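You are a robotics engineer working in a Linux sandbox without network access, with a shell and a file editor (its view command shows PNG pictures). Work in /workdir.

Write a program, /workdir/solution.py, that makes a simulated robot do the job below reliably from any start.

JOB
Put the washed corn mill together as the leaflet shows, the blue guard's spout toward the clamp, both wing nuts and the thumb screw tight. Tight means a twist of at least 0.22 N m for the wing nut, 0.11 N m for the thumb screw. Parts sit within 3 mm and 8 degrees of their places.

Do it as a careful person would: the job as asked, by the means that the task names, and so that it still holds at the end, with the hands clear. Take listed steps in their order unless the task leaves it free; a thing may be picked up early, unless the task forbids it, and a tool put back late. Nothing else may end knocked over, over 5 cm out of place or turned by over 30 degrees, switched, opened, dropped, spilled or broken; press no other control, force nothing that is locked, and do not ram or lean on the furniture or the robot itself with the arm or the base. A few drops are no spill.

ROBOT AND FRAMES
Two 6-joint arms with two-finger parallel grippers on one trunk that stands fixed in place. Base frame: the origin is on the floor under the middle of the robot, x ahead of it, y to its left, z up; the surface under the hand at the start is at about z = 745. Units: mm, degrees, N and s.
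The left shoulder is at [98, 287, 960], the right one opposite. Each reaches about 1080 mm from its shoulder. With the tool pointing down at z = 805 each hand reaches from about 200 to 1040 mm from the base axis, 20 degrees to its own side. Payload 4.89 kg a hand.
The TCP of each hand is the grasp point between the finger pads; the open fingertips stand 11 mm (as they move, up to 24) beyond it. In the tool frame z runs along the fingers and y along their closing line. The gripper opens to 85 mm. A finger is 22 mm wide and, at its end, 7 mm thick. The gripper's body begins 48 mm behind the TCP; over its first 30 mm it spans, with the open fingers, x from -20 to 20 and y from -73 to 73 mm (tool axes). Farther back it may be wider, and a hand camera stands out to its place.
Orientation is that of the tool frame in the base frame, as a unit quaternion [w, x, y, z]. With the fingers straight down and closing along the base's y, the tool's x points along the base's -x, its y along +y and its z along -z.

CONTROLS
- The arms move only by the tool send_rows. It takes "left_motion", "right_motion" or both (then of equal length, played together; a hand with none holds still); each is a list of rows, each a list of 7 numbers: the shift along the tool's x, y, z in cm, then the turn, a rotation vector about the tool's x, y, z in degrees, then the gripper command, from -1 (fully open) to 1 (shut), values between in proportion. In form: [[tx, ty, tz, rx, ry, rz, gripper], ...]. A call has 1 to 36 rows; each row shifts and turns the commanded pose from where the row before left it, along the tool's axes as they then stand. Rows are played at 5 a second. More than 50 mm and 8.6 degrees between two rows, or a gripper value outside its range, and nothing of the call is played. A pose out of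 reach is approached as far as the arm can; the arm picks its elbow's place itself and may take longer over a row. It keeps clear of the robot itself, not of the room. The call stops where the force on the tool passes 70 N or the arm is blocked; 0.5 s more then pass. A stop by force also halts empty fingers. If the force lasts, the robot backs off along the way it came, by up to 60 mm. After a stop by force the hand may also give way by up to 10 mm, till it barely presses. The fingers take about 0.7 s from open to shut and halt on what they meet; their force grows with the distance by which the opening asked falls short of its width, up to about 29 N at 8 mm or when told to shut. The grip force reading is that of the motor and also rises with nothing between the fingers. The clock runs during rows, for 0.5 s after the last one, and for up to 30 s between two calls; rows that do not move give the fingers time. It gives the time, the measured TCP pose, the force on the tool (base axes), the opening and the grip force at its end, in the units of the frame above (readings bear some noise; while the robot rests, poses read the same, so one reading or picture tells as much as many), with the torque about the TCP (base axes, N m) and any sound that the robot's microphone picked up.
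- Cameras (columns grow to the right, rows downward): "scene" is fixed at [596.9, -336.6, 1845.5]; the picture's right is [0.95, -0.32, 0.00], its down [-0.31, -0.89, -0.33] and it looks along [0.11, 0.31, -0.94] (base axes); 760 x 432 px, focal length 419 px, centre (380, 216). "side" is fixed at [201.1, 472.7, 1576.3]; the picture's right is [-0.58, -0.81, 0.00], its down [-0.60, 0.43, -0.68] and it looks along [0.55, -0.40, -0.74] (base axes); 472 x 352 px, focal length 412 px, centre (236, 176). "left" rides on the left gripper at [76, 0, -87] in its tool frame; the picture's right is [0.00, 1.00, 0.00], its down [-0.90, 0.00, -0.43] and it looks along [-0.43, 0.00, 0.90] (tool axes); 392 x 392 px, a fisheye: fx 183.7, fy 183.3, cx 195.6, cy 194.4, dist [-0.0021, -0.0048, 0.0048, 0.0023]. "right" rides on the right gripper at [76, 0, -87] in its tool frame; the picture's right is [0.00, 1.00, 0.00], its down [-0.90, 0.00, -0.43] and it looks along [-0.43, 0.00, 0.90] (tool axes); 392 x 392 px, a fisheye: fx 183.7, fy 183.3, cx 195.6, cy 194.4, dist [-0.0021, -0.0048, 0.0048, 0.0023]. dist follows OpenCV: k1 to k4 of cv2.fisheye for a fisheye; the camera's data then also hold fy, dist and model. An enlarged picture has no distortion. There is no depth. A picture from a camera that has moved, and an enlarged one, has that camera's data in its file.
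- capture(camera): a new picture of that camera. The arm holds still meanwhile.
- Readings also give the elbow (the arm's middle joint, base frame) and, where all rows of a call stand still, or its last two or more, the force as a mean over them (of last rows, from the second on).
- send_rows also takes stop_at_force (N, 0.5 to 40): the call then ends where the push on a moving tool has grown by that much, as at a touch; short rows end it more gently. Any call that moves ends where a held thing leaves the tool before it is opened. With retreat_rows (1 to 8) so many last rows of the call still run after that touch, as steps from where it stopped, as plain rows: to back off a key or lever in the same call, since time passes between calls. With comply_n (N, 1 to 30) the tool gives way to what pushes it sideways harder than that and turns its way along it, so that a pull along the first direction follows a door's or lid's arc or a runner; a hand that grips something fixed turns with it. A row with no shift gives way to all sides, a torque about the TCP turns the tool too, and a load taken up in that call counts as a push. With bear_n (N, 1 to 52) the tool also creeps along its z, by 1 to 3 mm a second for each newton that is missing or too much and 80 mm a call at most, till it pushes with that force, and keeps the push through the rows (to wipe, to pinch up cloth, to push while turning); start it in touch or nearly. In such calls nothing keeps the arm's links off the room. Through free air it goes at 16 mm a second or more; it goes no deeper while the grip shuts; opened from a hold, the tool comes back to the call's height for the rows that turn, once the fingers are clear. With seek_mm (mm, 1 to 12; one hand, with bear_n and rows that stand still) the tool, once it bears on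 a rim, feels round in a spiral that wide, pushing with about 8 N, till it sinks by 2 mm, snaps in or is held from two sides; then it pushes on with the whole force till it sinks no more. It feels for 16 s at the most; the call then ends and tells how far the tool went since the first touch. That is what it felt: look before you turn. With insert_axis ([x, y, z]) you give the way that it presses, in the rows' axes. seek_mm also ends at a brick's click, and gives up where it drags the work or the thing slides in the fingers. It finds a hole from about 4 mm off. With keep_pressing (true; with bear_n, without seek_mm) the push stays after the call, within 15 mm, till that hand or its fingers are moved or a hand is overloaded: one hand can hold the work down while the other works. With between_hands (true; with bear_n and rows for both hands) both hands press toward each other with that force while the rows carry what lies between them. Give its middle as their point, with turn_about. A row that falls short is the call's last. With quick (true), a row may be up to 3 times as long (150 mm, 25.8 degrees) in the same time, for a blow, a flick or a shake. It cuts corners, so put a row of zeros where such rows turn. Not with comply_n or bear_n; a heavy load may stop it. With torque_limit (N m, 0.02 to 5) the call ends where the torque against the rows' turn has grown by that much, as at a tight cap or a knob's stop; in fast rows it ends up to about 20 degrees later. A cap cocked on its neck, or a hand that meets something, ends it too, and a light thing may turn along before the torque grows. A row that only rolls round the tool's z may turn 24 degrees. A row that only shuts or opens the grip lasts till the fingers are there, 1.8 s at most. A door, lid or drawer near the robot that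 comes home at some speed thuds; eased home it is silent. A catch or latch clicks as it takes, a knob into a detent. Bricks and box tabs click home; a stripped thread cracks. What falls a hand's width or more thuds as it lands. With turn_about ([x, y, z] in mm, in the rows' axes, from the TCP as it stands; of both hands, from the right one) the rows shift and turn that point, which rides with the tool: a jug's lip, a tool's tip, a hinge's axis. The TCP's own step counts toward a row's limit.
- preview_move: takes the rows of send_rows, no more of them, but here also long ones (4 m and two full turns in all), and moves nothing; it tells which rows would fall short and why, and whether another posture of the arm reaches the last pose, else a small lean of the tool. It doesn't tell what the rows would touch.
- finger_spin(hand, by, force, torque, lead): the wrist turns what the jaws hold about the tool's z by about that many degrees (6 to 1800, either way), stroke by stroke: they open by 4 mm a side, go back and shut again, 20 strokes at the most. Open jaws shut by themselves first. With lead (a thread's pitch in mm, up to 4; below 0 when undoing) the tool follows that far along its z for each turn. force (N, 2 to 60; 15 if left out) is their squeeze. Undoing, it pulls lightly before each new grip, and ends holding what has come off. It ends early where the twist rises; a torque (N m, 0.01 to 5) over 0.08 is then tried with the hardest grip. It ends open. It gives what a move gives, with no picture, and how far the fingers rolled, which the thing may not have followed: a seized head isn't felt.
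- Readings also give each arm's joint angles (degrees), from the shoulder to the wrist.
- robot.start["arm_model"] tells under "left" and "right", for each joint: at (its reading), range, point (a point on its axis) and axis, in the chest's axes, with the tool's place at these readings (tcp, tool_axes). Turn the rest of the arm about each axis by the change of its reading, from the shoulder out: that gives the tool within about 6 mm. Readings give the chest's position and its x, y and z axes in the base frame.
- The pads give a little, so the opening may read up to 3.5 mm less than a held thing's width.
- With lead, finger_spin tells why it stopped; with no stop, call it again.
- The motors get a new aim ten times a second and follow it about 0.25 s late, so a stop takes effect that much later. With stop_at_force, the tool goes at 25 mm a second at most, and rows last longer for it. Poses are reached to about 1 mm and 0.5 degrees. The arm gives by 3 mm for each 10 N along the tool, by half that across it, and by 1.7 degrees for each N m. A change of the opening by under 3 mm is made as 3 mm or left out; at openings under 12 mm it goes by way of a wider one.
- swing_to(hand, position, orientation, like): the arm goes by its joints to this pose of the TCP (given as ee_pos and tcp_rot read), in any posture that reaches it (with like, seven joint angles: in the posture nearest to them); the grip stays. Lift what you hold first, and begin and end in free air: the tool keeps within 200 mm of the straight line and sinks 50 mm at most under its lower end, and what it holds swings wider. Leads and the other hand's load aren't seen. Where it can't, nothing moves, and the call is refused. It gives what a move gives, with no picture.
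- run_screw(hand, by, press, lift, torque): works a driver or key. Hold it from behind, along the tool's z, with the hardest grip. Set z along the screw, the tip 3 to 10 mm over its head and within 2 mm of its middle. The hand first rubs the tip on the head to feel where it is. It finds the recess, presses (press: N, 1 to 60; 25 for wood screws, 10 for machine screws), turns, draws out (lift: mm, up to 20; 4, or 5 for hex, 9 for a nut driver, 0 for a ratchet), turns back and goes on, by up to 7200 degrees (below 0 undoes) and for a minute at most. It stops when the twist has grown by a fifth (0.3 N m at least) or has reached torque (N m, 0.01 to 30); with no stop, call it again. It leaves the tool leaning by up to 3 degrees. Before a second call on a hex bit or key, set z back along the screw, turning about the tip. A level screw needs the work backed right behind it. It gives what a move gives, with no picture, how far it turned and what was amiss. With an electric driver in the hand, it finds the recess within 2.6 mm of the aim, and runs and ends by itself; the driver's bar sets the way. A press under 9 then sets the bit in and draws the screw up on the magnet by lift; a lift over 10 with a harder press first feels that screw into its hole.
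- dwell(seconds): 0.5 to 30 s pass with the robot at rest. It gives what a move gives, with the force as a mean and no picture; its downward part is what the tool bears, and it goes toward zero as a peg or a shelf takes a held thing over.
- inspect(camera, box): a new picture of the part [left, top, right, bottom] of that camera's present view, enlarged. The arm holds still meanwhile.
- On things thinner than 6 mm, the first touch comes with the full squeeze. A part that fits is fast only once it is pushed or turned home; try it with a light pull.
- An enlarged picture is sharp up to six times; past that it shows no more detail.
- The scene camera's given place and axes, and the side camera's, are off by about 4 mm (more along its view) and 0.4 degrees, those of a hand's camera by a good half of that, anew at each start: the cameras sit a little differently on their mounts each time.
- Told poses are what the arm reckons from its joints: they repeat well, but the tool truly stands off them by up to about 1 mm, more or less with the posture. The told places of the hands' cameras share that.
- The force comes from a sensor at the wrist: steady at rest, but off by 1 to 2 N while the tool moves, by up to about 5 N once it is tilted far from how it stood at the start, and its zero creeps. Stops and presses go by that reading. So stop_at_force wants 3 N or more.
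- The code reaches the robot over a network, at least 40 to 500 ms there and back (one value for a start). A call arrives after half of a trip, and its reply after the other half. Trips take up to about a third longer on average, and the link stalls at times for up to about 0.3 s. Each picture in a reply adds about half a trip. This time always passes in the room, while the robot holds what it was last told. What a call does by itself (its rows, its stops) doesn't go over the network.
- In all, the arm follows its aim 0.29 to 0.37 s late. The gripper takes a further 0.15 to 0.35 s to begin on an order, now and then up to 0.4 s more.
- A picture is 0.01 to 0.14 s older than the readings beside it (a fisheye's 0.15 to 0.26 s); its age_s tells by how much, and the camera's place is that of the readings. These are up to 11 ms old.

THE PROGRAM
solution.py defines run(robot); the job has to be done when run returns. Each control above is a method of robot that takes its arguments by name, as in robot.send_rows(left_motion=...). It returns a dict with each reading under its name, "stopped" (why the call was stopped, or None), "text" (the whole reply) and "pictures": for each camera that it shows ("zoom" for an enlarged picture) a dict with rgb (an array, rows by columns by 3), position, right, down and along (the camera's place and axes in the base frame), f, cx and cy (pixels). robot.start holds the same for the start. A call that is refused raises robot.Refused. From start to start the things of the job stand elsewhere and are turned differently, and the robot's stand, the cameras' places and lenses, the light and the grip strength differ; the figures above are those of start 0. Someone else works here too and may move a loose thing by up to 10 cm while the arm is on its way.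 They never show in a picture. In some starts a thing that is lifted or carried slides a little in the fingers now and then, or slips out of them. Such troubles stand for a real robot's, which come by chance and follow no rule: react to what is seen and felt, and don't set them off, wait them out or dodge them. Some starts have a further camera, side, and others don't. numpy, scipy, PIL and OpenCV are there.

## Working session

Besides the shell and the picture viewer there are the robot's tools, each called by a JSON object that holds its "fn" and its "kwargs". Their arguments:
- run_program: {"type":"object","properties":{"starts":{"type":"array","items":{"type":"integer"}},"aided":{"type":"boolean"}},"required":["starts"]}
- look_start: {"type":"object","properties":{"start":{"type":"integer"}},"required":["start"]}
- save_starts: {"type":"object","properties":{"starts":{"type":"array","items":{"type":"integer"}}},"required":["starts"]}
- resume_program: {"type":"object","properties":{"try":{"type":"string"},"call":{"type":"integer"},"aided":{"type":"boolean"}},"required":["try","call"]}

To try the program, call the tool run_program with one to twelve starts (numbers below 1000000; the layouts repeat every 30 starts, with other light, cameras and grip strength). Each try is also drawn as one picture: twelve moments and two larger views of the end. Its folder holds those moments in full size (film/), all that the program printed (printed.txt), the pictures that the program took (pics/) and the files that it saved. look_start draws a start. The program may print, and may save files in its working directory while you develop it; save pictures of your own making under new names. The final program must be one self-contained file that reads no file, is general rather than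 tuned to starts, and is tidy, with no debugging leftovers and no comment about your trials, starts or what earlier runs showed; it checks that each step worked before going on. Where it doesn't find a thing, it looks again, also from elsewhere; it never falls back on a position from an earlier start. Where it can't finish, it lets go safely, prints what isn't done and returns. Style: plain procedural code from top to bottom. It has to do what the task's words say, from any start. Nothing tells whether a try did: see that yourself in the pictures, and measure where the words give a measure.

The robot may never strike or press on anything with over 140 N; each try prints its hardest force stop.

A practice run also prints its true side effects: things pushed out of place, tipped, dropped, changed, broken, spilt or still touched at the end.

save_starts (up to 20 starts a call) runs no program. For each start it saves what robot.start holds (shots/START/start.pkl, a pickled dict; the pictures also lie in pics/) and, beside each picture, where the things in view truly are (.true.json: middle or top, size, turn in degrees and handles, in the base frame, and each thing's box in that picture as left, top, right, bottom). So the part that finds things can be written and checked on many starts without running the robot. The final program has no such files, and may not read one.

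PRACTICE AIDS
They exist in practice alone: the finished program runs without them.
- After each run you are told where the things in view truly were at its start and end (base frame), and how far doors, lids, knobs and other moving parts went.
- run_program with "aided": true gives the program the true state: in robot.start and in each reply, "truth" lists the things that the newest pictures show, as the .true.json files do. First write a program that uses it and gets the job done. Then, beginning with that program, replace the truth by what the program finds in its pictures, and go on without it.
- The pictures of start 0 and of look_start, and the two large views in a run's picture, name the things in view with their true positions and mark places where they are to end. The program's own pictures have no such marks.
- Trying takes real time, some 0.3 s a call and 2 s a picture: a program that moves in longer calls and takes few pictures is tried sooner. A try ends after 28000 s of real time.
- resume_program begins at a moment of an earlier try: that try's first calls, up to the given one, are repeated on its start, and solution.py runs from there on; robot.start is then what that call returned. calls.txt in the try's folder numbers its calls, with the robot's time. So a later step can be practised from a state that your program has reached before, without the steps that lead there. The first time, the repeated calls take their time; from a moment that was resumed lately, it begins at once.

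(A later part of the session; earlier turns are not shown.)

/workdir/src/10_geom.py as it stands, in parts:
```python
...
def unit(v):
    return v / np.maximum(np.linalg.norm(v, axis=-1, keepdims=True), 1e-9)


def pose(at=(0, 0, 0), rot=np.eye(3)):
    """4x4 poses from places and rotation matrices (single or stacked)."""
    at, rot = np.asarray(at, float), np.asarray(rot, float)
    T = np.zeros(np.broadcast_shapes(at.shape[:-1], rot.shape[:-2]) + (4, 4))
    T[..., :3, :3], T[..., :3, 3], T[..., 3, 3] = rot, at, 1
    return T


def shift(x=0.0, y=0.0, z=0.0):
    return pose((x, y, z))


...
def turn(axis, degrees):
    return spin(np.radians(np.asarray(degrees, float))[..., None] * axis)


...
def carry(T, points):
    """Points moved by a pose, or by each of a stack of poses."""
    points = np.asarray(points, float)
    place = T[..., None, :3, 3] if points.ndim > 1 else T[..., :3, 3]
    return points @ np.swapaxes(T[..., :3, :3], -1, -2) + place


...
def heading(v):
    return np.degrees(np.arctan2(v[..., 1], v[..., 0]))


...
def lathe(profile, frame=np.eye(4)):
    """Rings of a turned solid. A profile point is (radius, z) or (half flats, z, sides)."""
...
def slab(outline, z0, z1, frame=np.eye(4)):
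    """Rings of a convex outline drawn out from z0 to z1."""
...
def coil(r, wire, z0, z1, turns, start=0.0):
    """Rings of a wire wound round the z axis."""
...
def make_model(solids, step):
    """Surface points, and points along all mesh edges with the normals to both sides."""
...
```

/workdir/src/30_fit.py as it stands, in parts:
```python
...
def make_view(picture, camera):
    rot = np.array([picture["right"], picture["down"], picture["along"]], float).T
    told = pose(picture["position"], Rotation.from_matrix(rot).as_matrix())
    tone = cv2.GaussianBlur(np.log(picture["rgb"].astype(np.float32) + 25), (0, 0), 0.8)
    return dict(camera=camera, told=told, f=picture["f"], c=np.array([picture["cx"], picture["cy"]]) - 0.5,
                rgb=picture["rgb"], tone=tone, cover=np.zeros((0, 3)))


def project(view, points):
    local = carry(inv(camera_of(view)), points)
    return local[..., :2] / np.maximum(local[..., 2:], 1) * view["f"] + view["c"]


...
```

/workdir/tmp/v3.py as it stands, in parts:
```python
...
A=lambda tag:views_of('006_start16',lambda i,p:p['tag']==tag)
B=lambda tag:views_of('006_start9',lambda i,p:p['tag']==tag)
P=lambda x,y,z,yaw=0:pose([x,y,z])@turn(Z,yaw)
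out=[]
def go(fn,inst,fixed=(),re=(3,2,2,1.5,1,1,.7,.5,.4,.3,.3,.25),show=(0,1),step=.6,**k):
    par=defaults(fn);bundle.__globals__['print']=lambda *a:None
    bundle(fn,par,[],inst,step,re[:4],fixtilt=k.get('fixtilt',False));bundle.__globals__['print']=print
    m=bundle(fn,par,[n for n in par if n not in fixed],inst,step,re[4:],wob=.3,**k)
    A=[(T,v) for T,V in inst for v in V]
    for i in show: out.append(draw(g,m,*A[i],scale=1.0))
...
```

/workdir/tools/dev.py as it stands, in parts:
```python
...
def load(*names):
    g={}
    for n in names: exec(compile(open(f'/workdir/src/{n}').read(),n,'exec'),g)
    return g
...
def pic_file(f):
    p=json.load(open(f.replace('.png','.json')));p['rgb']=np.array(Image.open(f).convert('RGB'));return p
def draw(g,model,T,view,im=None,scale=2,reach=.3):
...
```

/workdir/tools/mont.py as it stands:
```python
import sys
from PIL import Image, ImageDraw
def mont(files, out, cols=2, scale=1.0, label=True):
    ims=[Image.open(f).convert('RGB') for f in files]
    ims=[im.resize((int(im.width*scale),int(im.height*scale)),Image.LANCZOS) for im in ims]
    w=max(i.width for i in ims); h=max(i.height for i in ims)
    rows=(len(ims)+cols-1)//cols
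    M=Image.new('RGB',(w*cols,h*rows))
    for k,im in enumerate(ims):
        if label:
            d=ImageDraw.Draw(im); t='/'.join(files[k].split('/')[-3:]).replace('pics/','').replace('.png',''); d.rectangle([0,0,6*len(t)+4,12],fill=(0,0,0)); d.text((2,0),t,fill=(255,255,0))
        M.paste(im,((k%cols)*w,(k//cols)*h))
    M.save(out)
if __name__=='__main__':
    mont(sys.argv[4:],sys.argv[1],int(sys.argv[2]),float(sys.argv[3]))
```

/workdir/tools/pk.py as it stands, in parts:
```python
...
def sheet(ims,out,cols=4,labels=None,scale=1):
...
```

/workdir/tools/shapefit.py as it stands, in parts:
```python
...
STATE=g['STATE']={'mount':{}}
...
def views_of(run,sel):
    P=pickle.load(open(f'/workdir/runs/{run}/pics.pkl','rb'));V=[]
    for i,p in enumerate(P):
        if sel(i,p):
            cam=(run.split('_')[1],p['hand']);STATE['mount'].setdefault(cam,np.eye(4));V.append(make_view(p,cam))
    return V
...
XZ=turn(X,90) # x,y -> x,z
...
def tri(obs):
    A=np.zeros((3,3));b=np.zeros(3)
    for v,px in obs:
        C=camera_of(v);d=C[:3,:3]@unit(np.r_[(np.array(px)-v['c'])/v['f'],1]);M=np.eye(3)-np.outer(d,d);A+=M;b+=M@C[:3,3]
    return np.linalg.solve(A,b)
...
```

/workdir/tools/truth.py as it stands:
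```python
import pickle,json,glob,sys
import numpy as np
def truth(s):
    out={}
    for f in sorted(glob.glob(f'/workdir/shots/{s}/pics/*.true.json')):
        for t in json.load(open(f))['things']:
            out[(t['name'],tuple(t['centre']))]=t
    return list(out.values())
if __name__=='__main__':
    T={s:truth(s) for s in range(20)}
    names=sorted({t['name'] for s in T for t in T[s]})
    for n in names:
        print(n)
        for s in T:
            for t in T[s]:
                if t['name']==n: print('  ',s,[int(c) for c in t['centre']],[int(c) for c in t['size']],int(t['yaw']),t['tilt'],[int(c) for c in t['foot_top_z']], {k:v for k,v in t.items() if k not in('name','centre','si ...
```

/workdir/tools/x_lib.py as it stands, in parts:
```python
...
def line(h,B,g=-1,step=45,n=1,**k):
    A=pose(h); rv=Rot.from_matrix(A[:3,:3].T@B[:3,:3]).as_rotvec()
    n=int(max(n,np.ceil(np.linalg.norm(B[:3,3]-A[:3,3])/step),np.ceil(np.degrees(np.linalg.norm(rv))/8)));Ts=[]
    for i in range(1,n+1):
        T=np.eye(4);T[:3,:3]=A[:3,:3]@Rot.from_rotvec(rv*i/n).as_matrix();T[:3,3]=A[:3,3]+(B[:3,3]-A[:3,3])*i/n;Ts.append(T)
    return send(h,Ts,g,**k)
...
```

View /workdir/tmp/a.png

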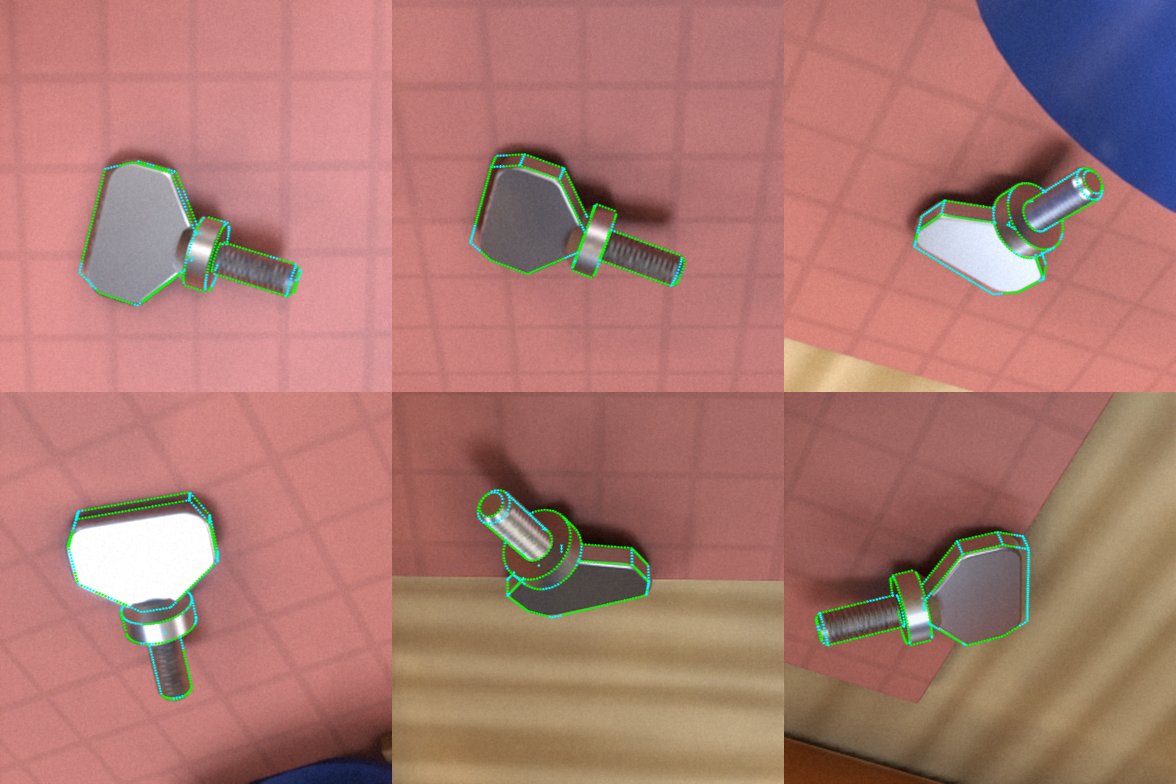

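```bash
cd /workdir; cat > tmp/v5.py <<'EOF'
import sys; sys.path.insert(0,'tmp')
from v3 import *
def frame(a,b,xdir):
    z=unit(b-a); x=unit(xdir-z*(z@xdir)); return pose(a,np.c_[x,np.cross(z,x),z])
V=B('screw'); tip=tri(list(zip(V,[(294,281),(289,273),(301,186),(174,303)]))); c1=tri(list(zip(V[:2],[(118,165),(108,168)])));c2=tri(list(zip(V[:2],[(92,285),(95,252)])))
T1=frame(tip,(c1+c2)/2-[0,0,2.5],c1-c2)
W=A('screw'); tip2=tri(list(zip(W,[(102,112),(38,237),(289,108)])));d1=tri([(W[0],(250,200)),(W[1],(232,158))]);d2=tri([(W[0],(150,222)),(W[1],(228,248))])
T2=frame(tip2,(d1+d2)/2-[0,0,2.5],d1-d2)
def screw(sr=3.8,sl=18.5,cr=8,ch=23.6,w=2.2,x0=3.5,x1=15.3,z1=32.5,x2=16,z2=40,x3=14.5,z3=44.3,x4=11,z4=46):
    o=[(x0,ch),(x1,z1),(x2,z2),(x3,z3),(x4,z4)]
    return [lathe([(0,0),(sr-1,0),(sr,1),(sr,sl),(cr,sl),(cr,ch),(0,ch)]),slab(o+[(-x,z) for x,z in o[::-1]],-w,w,XZ)]
go(screw,[[T1,V],[T2,W]],show=(0,1,3,5),re=(3,2,1.5,1,.7,.5,.5,.4,.3,.3,.25))
def auger(pr=6,pl=26,dr=14.5,dz=29,core=9,cz=86,nr=5.8,sq=6,s0=93,s1=109,tr=5.5,L=134,hr=11.3,wire=3.2,h0=32,h1=82,turns=3.6,st=0):
    return [lathe([(0,0),(pr-1,0),(pr,2),(pr,pl),(dr,pl),(dr,dz),(core,dz),(core,cz),(nr,cz+1),(nr,s0),(sq,s0,4),(sq,s1,4),(tr,s1),(tr,L-3),(tr-1.5,L),(0,L)]),coil(hr,wire,h0,h1,turns,st)]
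Ta,Tb=pickle.load(open('tmp/aug.pkl','rb'))
go(auger,[[Ta,B('auger')],[Tb@turn(Z,270),A('auger')]],fixed=('L','st'),show=(0,2,4,6),re=(1.5,1.5,1,1,1.5,1.5,1.5,1,1,1,.7,.7,.5,.4,.3,.3,.25),step=.8)
def yoke(er=12,ei=4.4,eh=9.5,w=7.7,t=7.2,y0=35.4,y1=25.5,z1=46,cr=11.8,ci=3.9,c0=37,c1=50.6,y3=19.5,z3=38.5,y5=29.5,z2=46,z4=38.5):
    s=[rod(cr,c0,c1,bore=ci)]
    lo=[(67,0),(y5,0),(y3,z3),(10,z4)];hi=[(67,t),(y0,t),(y1,z1),(10,z2)]
    for a in(90,-90):
        F=turn(Z,a)
        rings=[[(l[0],0,l[1])]*4 for l in lo[:1]]+[[(l[0],-w,l[1]),(l[0],w,l[1]),(h[0],w,h[1]),(h[0],-w,h[1])] for l,h in zip(lo,hi)]+[[(10,0,z4)]*4]
        s+=[rod(er,0,eh,F@shift(78),ei),carry(F,np.array(rings,float))]
    return s
go(yoke,[[P(947,347,754,-149),A('mill yoke')],[P(1048,377,754,-13),B('mill yoke')]],fixtilt=True,show=(0,1,2,3),step=1,re=(3,2,2,1.5,2,2,1.5,1.5,1,1,.7,.5,.4,.3,.3,.25))
sheet(out,'tmp/a.png',4)
EOF
time ./py tmp/v5.py
```

```text
screw {'sr': 3.69, 'sl': 18.46, 'cr': 8.02, 'ch': 23.6, 'w': 2.14, 'x0': 3.48, 'x1': 15.64, 'z1': 32.91, 'x2': 15.63, 'z2': 41.69, 'x3': 14.07, 'z3': 44.56, 'x4': 11.44, 'z4': 46.36}
  at [ 847.1 -367.8  766.7] yaw 165.5 tilt 103.59 agree 624 0.59 wob [0.04 0.04 0.03]
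  at [ 929.7 -443.1  767.2] yaw 116.4 tilt 106.29 agree 581 0.71 wob [0.02 0.03 0.02]
auger {'pr': 5.9, 'pl': 24.66, 'dr': 13.85, 'dz': 27.68, 'core': 9.0, 'cz': 82.82, 'nr': 6.06, 'sq': 5.61, 's0': 91.41, 's1': 107.26, 'tr': 5.51, 'L': 134.0, 'hr': 11.24, 'wire': 3.62, 'h0': 29.73, 'h1': 81.32, 'turns': 3.61, 'st': 0.0}
  at [ 890.8 -139.   768.7] yaw 114.2 tilt 90.16 agree 1714 0.53 wob [0.06 0.04 0.03]
  at [ 821.  -254.1  768.6] yaw 160.3 tilt 90.34 agree 1817 0.57 wob [0.09 0.06 0.09]
yoke {'er': 11.84, 'ei': 4.36, 'eh': 9.21, 'w': 7.57, 't': 7.12, 'y0': 35.38, 'y1': 25.35, 'z1': 45.72, 'cr': 11.69, 'ci': 3.9, 'c0': 36.84, 'c1': 50.4, 'y3': 20.43, 'z3': 35.86, 'y5': 28.46, 'z2': 48.87, 'z4': 38.44}
  at [947.7 347.3 754.8] yaw -149.2 tilt 0.00 agree 2015 0.65 wob [0.02 0.02 0.02]
  at [1047.5  375.   754.3] yaw -13.2 tilt 0.00 agree 767 0.70 wob [0. 0. 0.]
real	0m16.824s
user	0m16.730s
sys	0m0.088s
```

View /workdir/tmp/a.png

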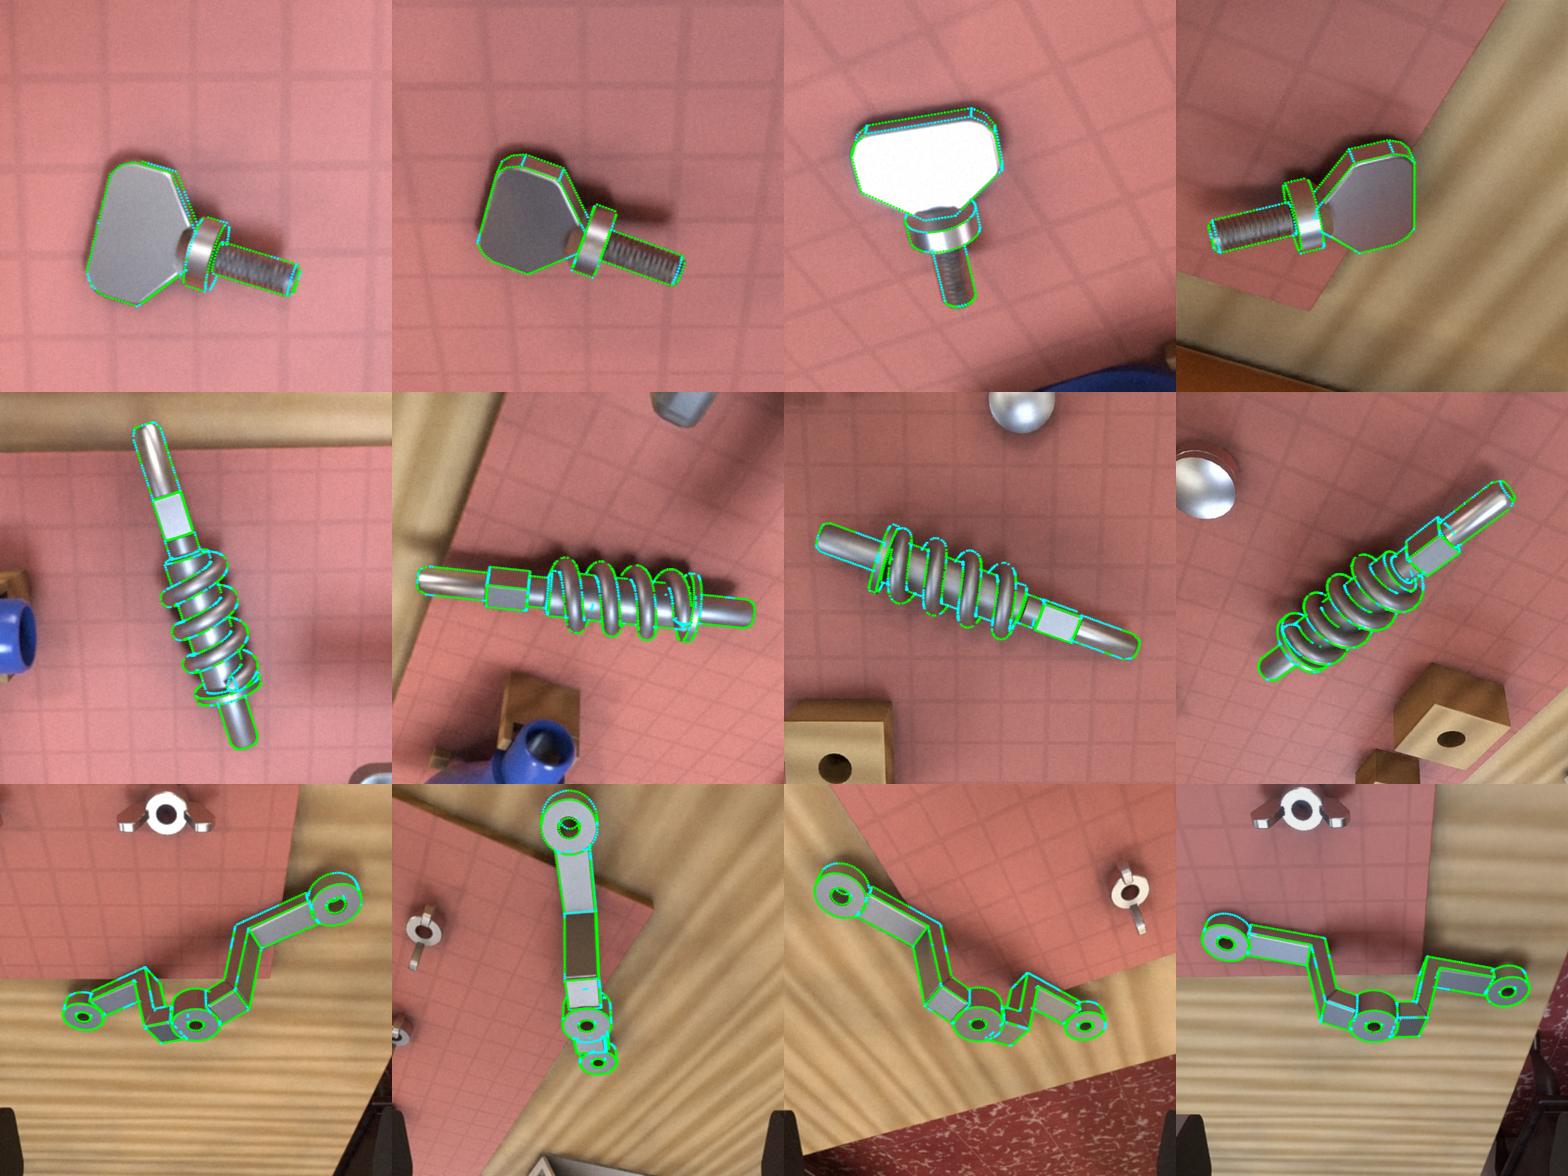

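```bash
cd /workdir
./py - <<'EOF'
from truth import *
for s in range(20):
    T=truth(s); b=[t for t in T if t['name']=='mill body'][0]; w=sorted([t['centre'][:2] for t in T if t['name']=='fibre washer'],key=lambda p:-p[1]); h=[t for t in T if t['name']=='mill hopper']
    a=np.radians(b['yaw']); ex=np.array([np.cos(a),np.sin(a)]); ey=np.array([-ex[1],ex[0]]); c=np.array(b['centre'][:2])+48*ex
    d=lambda p:[int(np.hypot(p[0]-60,p[1]-420*k)) for k in (1,-1)]
    print(s,'wash',w,'hop',h[0]['centre'][:2] if h else None,'axis',c.round(),'rel',(c-w[0]).round() if w else None,'yaw',b['yaw'],'L/R axis',d(c),'studs',d(c+78*ey),d(c-78*ey), sorted({t['name'] for t in T})if s==0 else '')
EOF
./py tools/mont.py tmp/a.png 3 0.68 shots/{1,2,3,4,5,6,7,8,10,11,13,19}/pics/*scene.png
```

```text
0 wash [[705.0, 230.0], [705.0, 170.0]] hop [730.0, -279.0] axis [850. -21.] rel [ 145. -251.] yaw -15.0 L/R axis [905, 885] studs [889, 938] [927, 835] ['auger', 'fibre washer', 'hub burr', 'meal guard', 'mill body', 'mill hopper', 'mill spring', 'mill yoke', 'ring burr', 'spacer sleeve', 'thrust cup', 'thrust ring', 'wing nut']
1 wash [[705.0, 280.0], [705.0, 220.0]] hop [730.0, -229.0] axis [790. -73.] rel [  85. -353.] yaw -88.0 L/R axis [880, 807] studs [944, 880] [818, 737] 
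2 wash [[705.0, 180.0], [705.0, 120.0]] hop [730.0, -329.0] axis [ 816. -164.] rel [ 111. -344.] yaw 177.0 L/R axis [955, 798] studs [1002, 772] [913, 830] 
3 wash [[755.0, 230.0], [755.0, 170.0]] hop [780.0, -279.0] axis [801.  22.] rel [  46. -208.] yaw 67.0 L/R axis [840, 862] studs [763, 819] [918, 910] 
4 wash [[755.0, 180.0], [755.0, 120.0]] hop [780.0, -329.0] axis [927. -72.] rel [ 172. -252.] yaw 12.0 L/R axis [996, 934] studs [946, 950] [1050, 924] 
5 wash [[705.0, 180.0], [705.0, 120.0]] hop [730.0, -329.0] axis [783. -61.] rel [  78. -241.] yaw 57.0 L/R axis [868, 807] studs [790, 770] [946, 849] 
6 wash [[755.0, 180.0], [755.0, 120.0]] hop [780.0, -329.0] axis [ 865. -100.] rel [ 110. -280.] yaw -90.0 L/R axis [958, 866] studs [1024, 939] [893, 794] 
7 wash [[705.0, 280.0], [705.0, 220.0]] hop [730.0, -229.0] axis [753.  15.] rel [  48. -265.] yaw 133.0 L/R axis [802, 818] studs [783, 742] [828, 895] 
8 wash [[705.0, 280.0], [705.0, 220.0]] hop [730.0, -229.0] axis [861.  -9.] rel [ 156. -289.] yaw 8.0 L/R axis [908, 899] studs [864, 928] [956, 877] 
9 wash [[804.0, 240.0], [805.0, 180.0]] hop [837.0, -269.0] axis [884. -22.] rel [  80. -262.] yaw -1.0 L/R axis [934, 915] studs [901, 952] [973, 882] 
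10 wash [[705.0, 230.0], [705.0, 170.0]] hop [730.0, -279.0] axis [815. -50.] rel [ 110. -280.] yaw -90.0 L/R axis [889, 840] studs [956, 911] [824, 771] 
11 wash [[705.0, 80.0], [705.0, 20.0]] hop [730.0, -429.0] axis [ 910. -241.] rel [ 205. -321.] yaw 8.0 L/R axis [1076, 868] studs [1022, 876] [1133, 866] 
12 wash [[705.0, 180.0], [705.0, 120.0]] hop [730.0, -329.0] axis [803. -43.] rel [  98. -223.] yaw 5.0 L/R axis [875, 833] studs [830, 865] [924, 807] 
13 wash [[705.0, 80.0], [705.0, 20.0]] hop [730.0, -429.0] axis [ 692. -209.] rel [ -13. -289.] yaw -163.0 L/R axis [891, 666] studs [961, 668] [823, 672] 
14 wash [[713.0, 192.0], [712.0, 132.0]] hop [730.0, -318.0] axis [861. -26.] rel [ 148. -218.] yaw 89.0 L/R axis [916, 892] studs [848, 823] [986, 962] 
15 wash [[705.0, 230.0], [705.0, 170.0]] hop [730.0, -279.0] axis [815. -50.] rel [ 110. -280.] yaw -90.0 L/R axis [889, 840] studs [956, 911] [824, 771] 
16 wash [[705.0, 230.0], [705.0, 170.0]] hop [730.0, -279.0] axis [747. -15.] rel [  42. -245.] yaw -178.0 L/R axis [812, 797] studs [859, 763] [771, 837] 
17 wash [[705.0, 80.0], [705.0, 20.0]] hop [730.0, -429.0] axis [ 839. -159.] rel [ 134. -239.] yaw 110.0 L/R axis [970, 821] studs [929, 743] [1015, 899] 
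18 wash [[709.0, 193.0], [709.0, 133.0]] hop [732.0, -317.0] axis [839. -66.] rel [ 130. -259.] yaw -8.0 L/R axis [917, 855] studs [888, 899] [951, 816] 
19 wash [[705.0, 230.0], [705.0, 170.0]] hop [730.0, -279.0] axis [887.   4.] rel [ 182. -226.] yaw 24.0 L/R axis [925, 929] studs [866, 936] [987, 928] 
```

View /workdir/tmp/a.png

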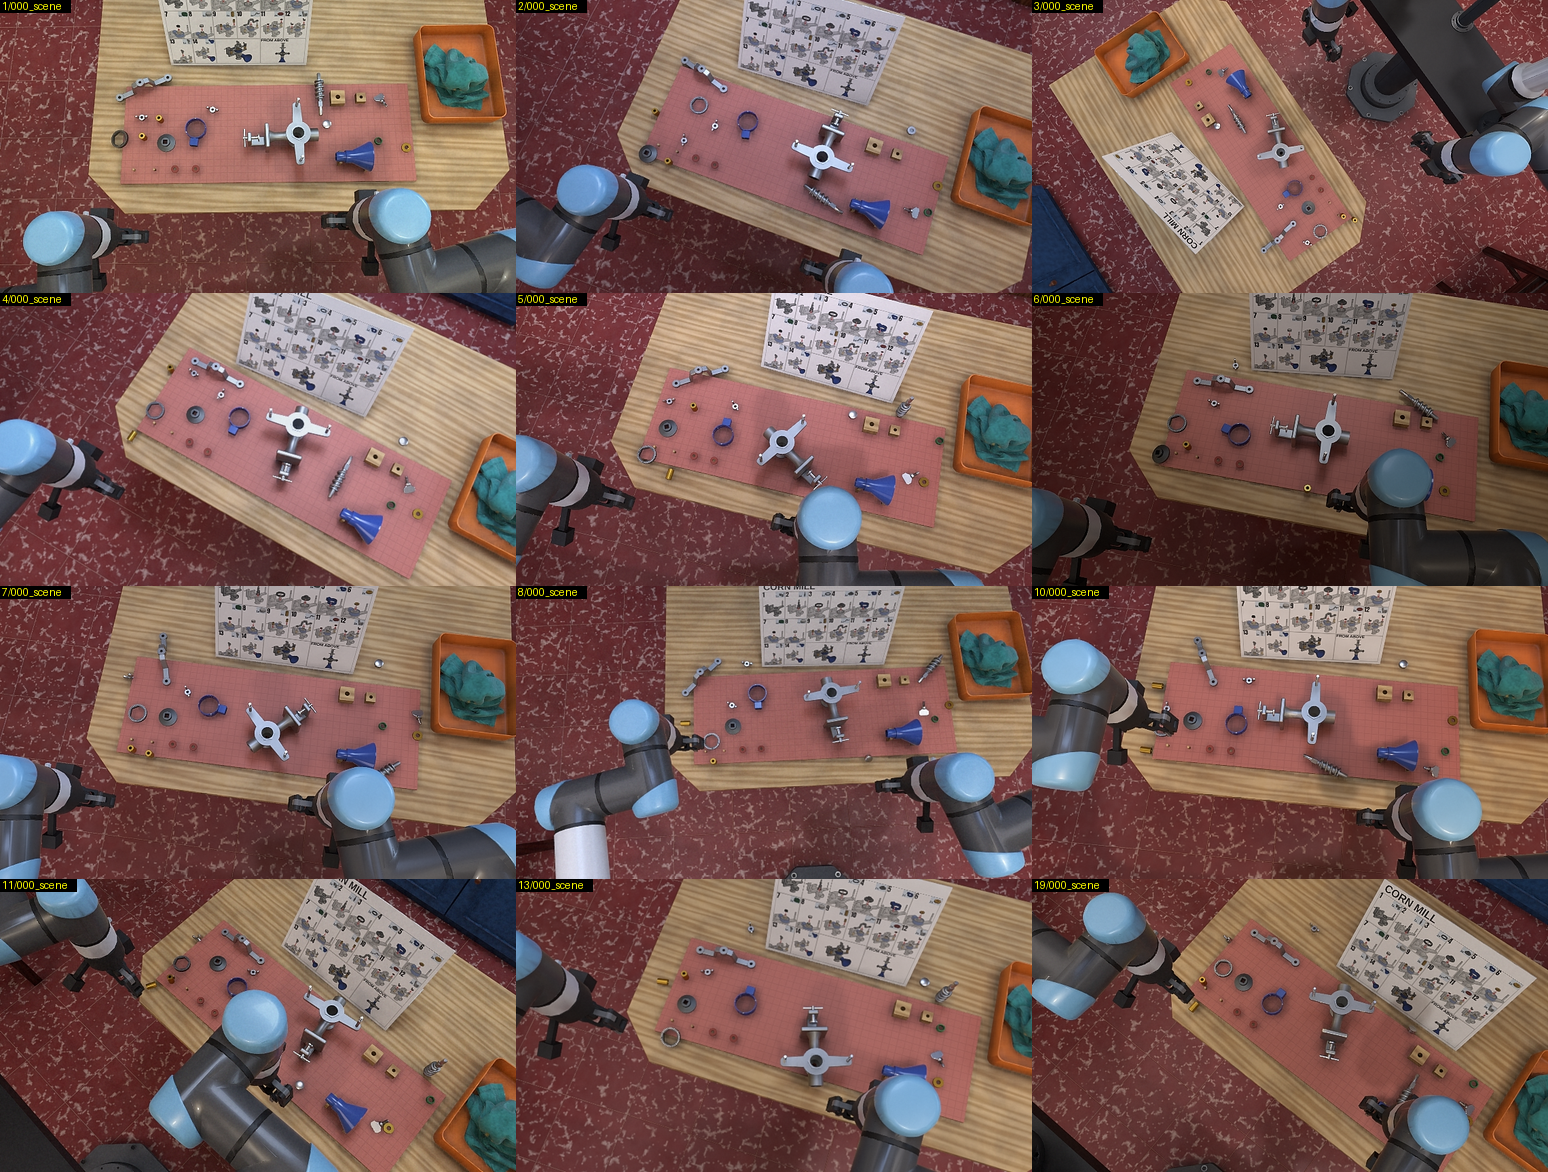

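```bash
cd /workdir; cat > tmp/v6.py <<'EOF'
import sys; sys.path.insert(0,'tmp')
from v3 import *
from truth import truth
O=np.array([705,230,0])
W=A('auger');print('big block',[ (tri(list(zip(W[1:3],p)))-O).round(1) for p in ([(18,299),(259,312)],[(110,299),(334,335)],[(118,348),(302,377)],[(30,348),(218,352)],[(69,325),(275,347)])])
W=A('spacer sleeve');print('peg',(tri(list(zip(W,[(198,60),(199,89),(67,150),(323,151)])))-O).round(1))
W=A('mill hopper');print('cradle',[(tri([(W[i],p) for i,p in o])-O).round(1) for o in ([(0,(286,145)),(1,(289,154))],[(0,(309,145)),(1,(314,154))],[(1,(50,68)),(2,(80,176))])])
def ortho(p,z,x0,x1,y0,y1,res,F=np.eye(4)):
    v=make_view(p,'s');STATE['mount']['s']=np.eye(4)
    xs,ys=np.arange(x1,x0,-res),np.arange(y1,y0,-res);G=np.stack(np.broadcast_arrays(xs[:,None],ys[None],z),-1).astype(float)
    return cv2.remap(p['rgb'],project(v,carry(F,G.reshape(-1,3))).reshape(G.shape[:2]+(2,)).astype(np.float32),None,cv2.INTER_CUBIC)
ims=[]
for s in (1,7,10,16,9,4):
    T=truth(s);w=sorted([t['centre'][:2] for t in T if t['name']=='fibre washer'],key=lambda p:-p[1]);h=[t['centre'][:2] for t in T if t['name']=='mill hopper'][0]
    yaw=heading(np.array(h)-w[0])-heading(np.array([25,-509]));F=pose([*w[0],0])@turn(Z,yaw)
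    im=ortho(pic_file(f'shots/{s}/pics/000_scene.png'),754,-200,700,-1100,400,2,F)
    for x in range(-200,700,100): cv2.line(im,(0,(700-x)//2),(750,(700-x)//2),(255,255,255),1) if x%200==0 else 0; cv2.putText(im,str(x),(0,(700-x)//2),0,.35,(255,255,0))
    for y in range(-1100,400,100): cv2.line(im,((400-y)//2,0),((400-y)//2,8),(255,255,255),1); cv2.putText(im,str(y),((400-y)//2,20),0,.35,(255,255,0))
    ims.append(im)
sheet(ims,'tmp/a.png',2)
EOF
./py tmp/v6.py; cat shots/16/pics/000_scene.true.json | head -c 600; grep -h '"name"' -o shots/16/pics/*.true.json | wc -l; cat shots/16/pics/000_left.json
```

```text
big block [array([ 221.3, -510. ,  745.2]), array([ 234.7, -470.4,  758.5]), array([ 205.4, -458.5,  802.7]), array([ 183.1, -486.7,  798.8]), array([ 210.4, -482. ,  778.8])]
peg [6.000e-01 6.000e+01 7.676e+02]
cradle [array([   6.3, -480.1,  792.7]), array([   6.2, -472.1,  792.8]), array([  -3.8, -559.6,  752. ])]
{"time_s": 0.0, "things": [{"name": "mill body", "centre": [795.0, -13.0, 826.0], "size": [212.0, 178.0, 144.0], "yaw": -178.0, "tilt": 0, "foot_top_z": [754.0, 898.0], "box": [346, 139, 438, 246]}, {"name": "auger", "centre": [844.0, -190.0, 769.0], "size": [30.0, 30.0, 134.0], "yaw": 160.0, "tilt": 90, "foot_top_z": [754.0, 784.0], "box": [442, 156, 505, 180]}, {"name": "ring burr", "centre": [798.0, 368.0, 758.0], "size": [47.0, 54.0, 9.0], "yaw": 54.0, "tilt": 0, "foot_top_z": [754.0, 763.0], "box": [191, 191, 218, 217]}, {"name": "hub burr", "centre": [785.0, 260.0, 763.0], "size": [54.0,64
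{"position": [559.8, 398.6, 1191.6], "right": [0.0015, 1.0, -0.0006], "down": [0.9021, -0.001, 0.4316], "along": [0.4316, -0.0012, -0.9021], "f": 183.7, "cx": 195.6, "cy": 194.4, "fy": 183.3, "dist": [-0.0021, -0.0048, 0.0048, 0.0023], "model": "fisheye", "age_s": 0.184}
```

View /workdir/tmp/a.png

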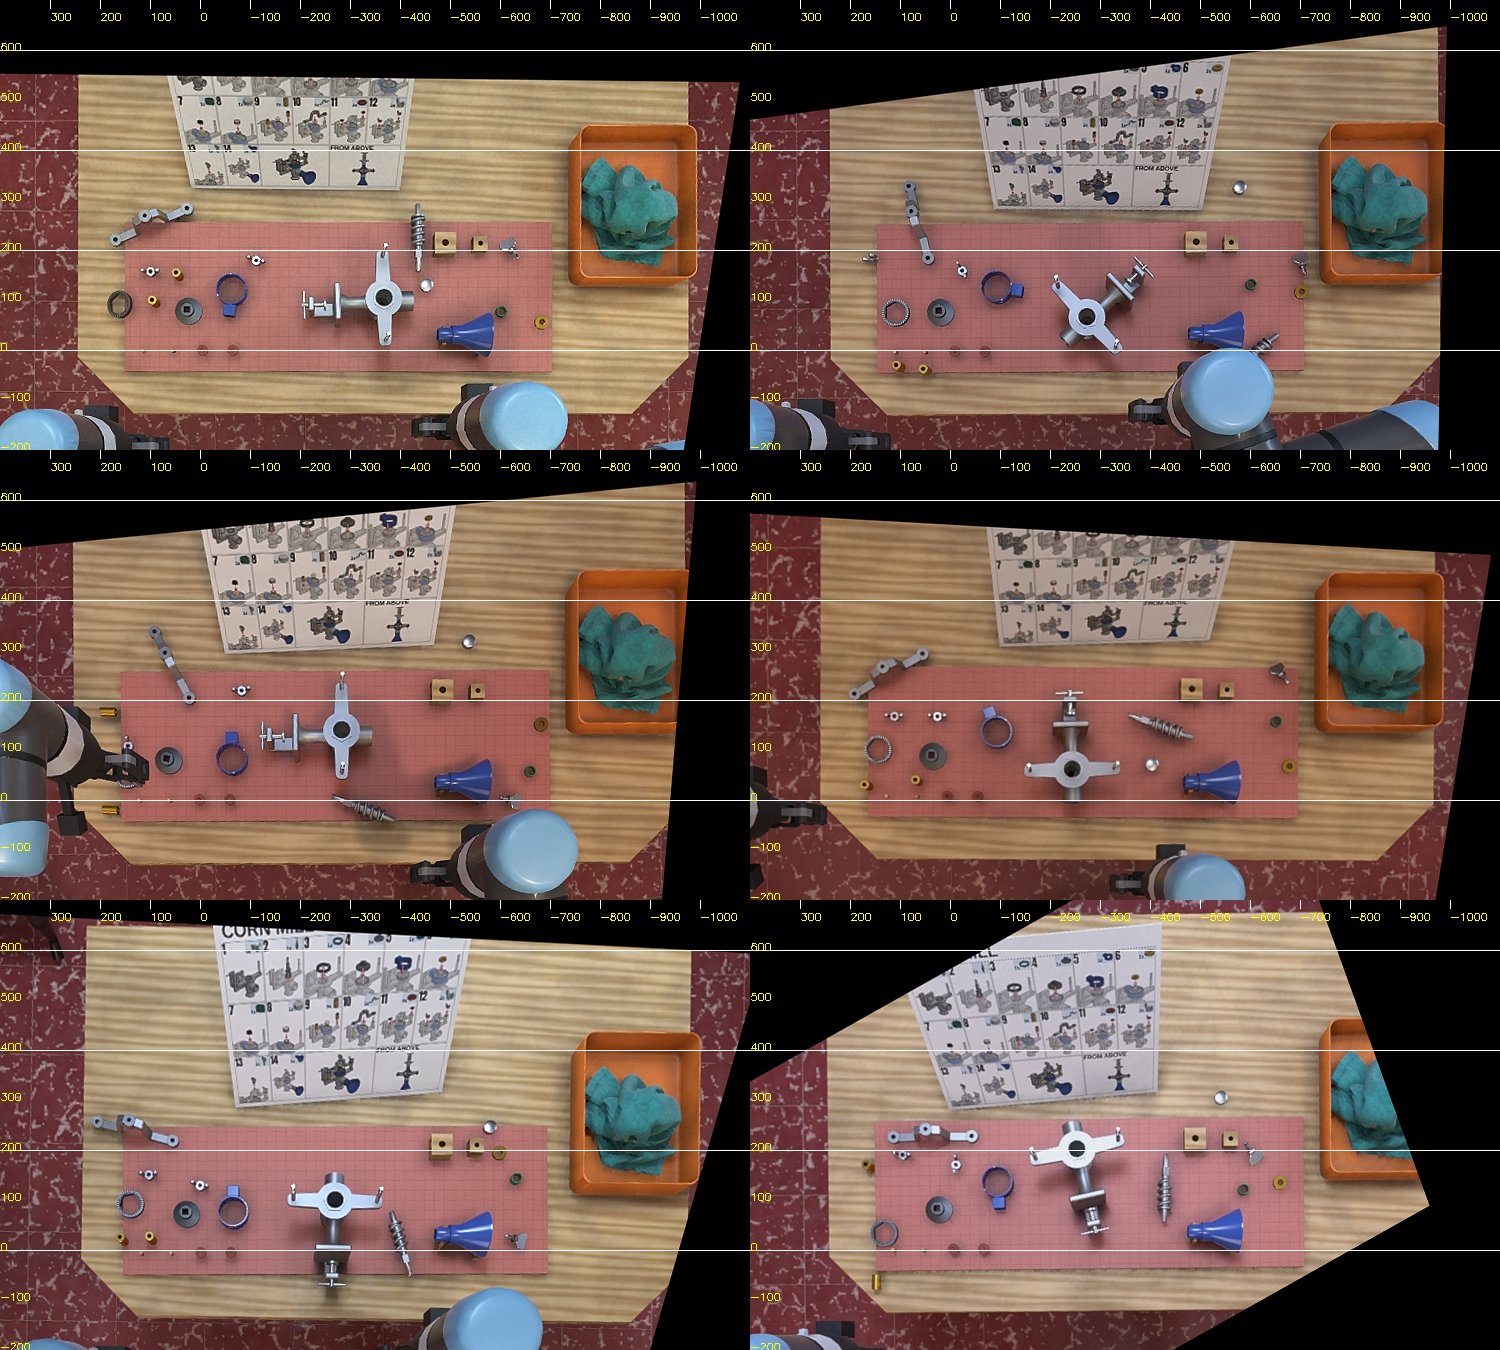

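```bash
cd /workdir; ./py tools/mont.py tmp/a.png 2 1.6 start0/pics/000_side.png start0/pics/000_right.png shots/16/pics/000_left.png shots/9/pics/000_right.png; ls runs/002_start0/pics | head -30
```

```text
000_left.json
000_left.png
000_right.json
000_right.png
000_scene.json
000_scene.png
000_side.json
000_side.png
001_zoom.json
001_zoom.png
002_zoom.json
002_zoom.png
003_zoom.json
003_zoom.png
004_zoom.json
004_zoom.png
005_zoom.json
005_zoom.png
006_zoom.json
006_zoom.png
007_zoom.json
007_zoom.png
008_zoom.json
008_zoom.png
```

View /workdir/tmp/a.png

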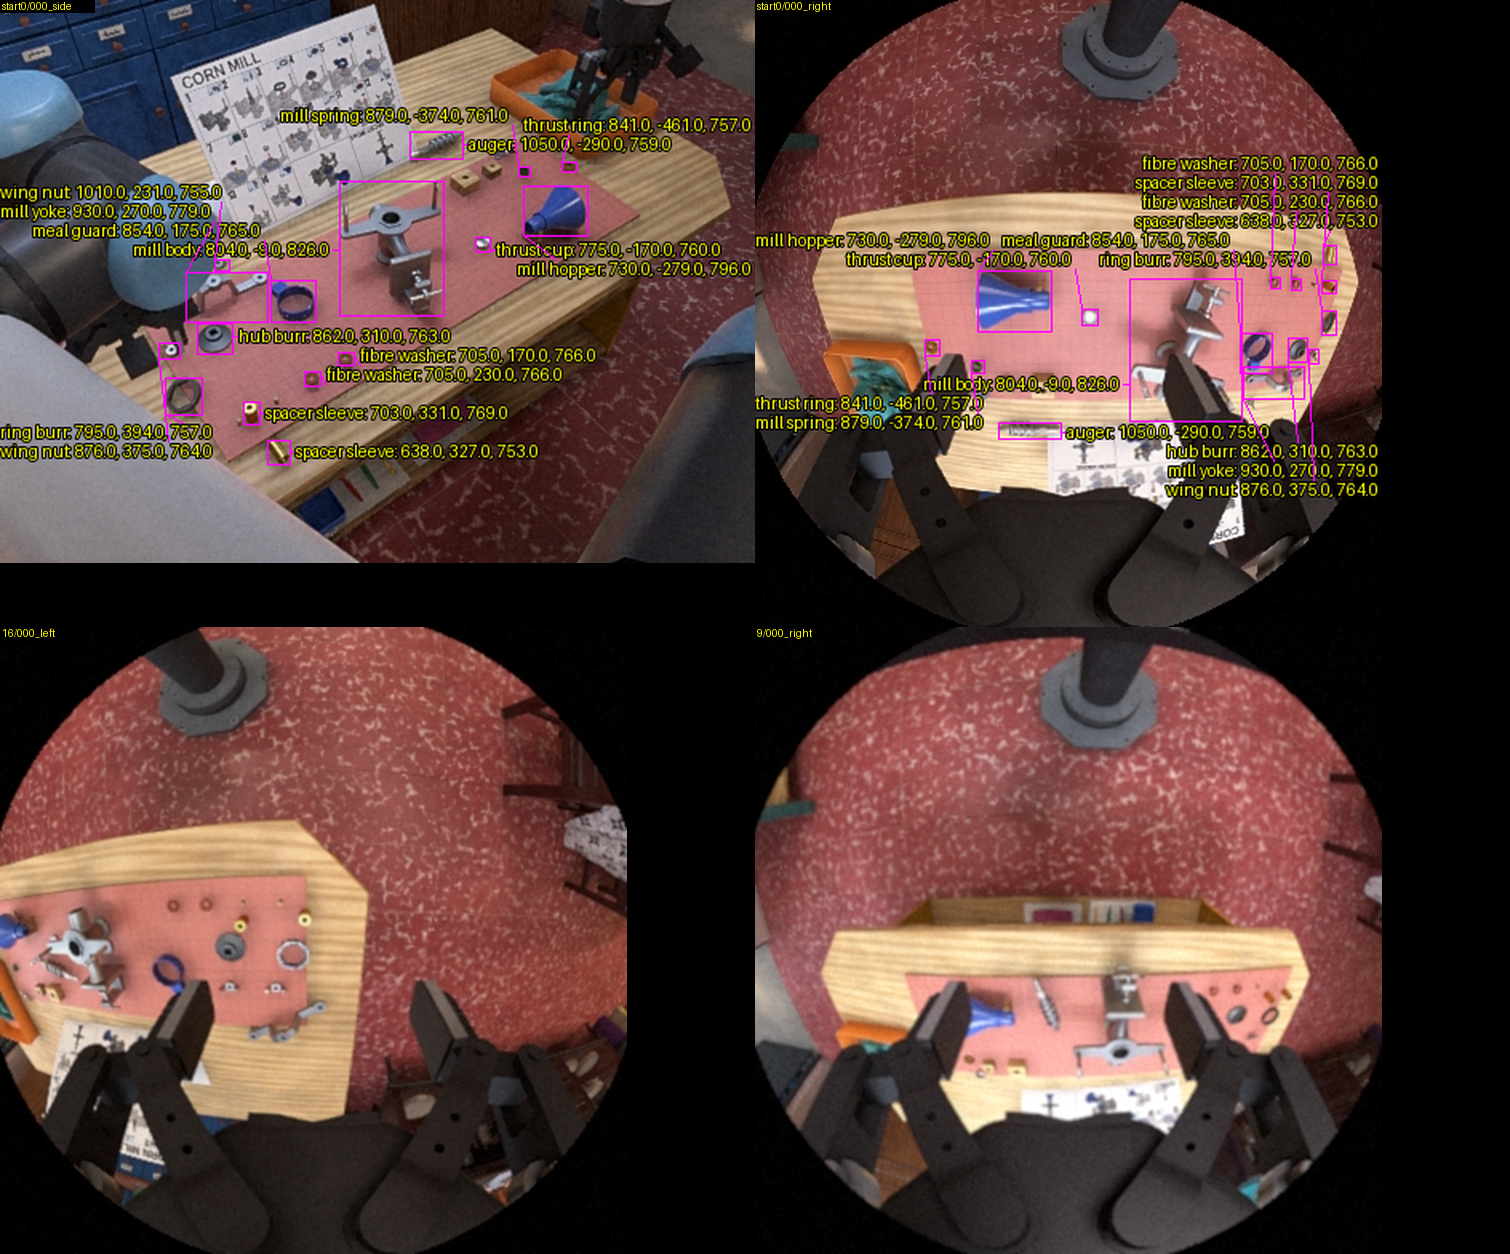

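```bash
cd /workdir; cat > tmp/v7.py <<'EOF'
import sys; sys.path.insert(0,'tmp')
from v3 import *
STATE['mount']['s']=np.eye(4)
S1=make_view(pic_file('runs/002_start0/pics/000_scene.png'),'s');S2=make_view(pic_file('runs/002_start0/pics/000_side.png'),'s')
for n,a,b in (('TL',(546,60),(172,75)),('TR',(641,218),(375,6)),('BL',(467,137),(225,232)),('BR',(530,260),(413,137)),('tray',(504,395),(491,78)),('tray2',(622,358),(545,50))):
    print(n,tri([(S1,a),(S2,np.array(b)/1.6)]).round())
def bench(bx=210,by=-480,bw=20,bh=24,br=7,sx=210,sy=-550,sw=15,sh=14,sr=4.5,pr=3.5,ph=14,p1=60,p2=120,dr=6.5,dh=10,cx=25,cy=-476,cw=21,ct=4,ch=39,cg=13,cz=29,x0=-40,x1=260,y0=-700,y1=155,kx=25,ky=-555,kt=4,kw=30,kg=20,kh=10):
    s=[box(x0,x1,y0,y1,-9,0),lathe([(br,0),(bw,0,4),(bw,bh,4),(br,bh)],shift(bx,by)),lathe([(sr,0),(sw,0,4),(sw,sh,4),(sr,sh)],shift(sx,sy))]
    s+=[rod(pr,0,ph,shift(y=y)) for y in (p1,p2)]+[rod(dr,0,dh,shift(y=y)) for y in (0,-60)]
    s+=[box(cx-cw,cx+cw,cy-ct,cy+ct,0,cz),box(cx-cw,cx-cg,cy-ct,cy+ct,cz,ch),box(cx+cg,cx+cw,cy-ct,cy+ct,cz,ch),box(kx-kw,kx-kg,ky-kt,ky+kt,0,kh),box(kx+kg,kx+kw,ky-kt,ky+kt,0,kh)]
    return s
Q=pickle.load(open('runs/006_start16/pics.pkl','rb'));R=pickle.load(open('runs/006_start9/pics.pkl','rb'))
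m=make_model(bench(),1.5)
V=views_of('006_start16',lambda i,p:i in (9,10,20,21,22,35,36,37,40,69,77,82))
for v in V: out.append(draw(g,m,P(705,230,754),v,scale=1.0,reach=1))
sheet(out,'tmp/a.png',4)
EOF
time ./py tmp/v7.py
```

```text
TL [1193.  176. 1013.]
TR [1211. -248. 1004.]
BL [1055.  180.  753.]
BR [1042. -229.  803.]
tray [ 896. -415.  920.]
tray2 [1037. -509.  927.]
real	0m2.915s
user	0m2.452s
sys	0m0.459s
```

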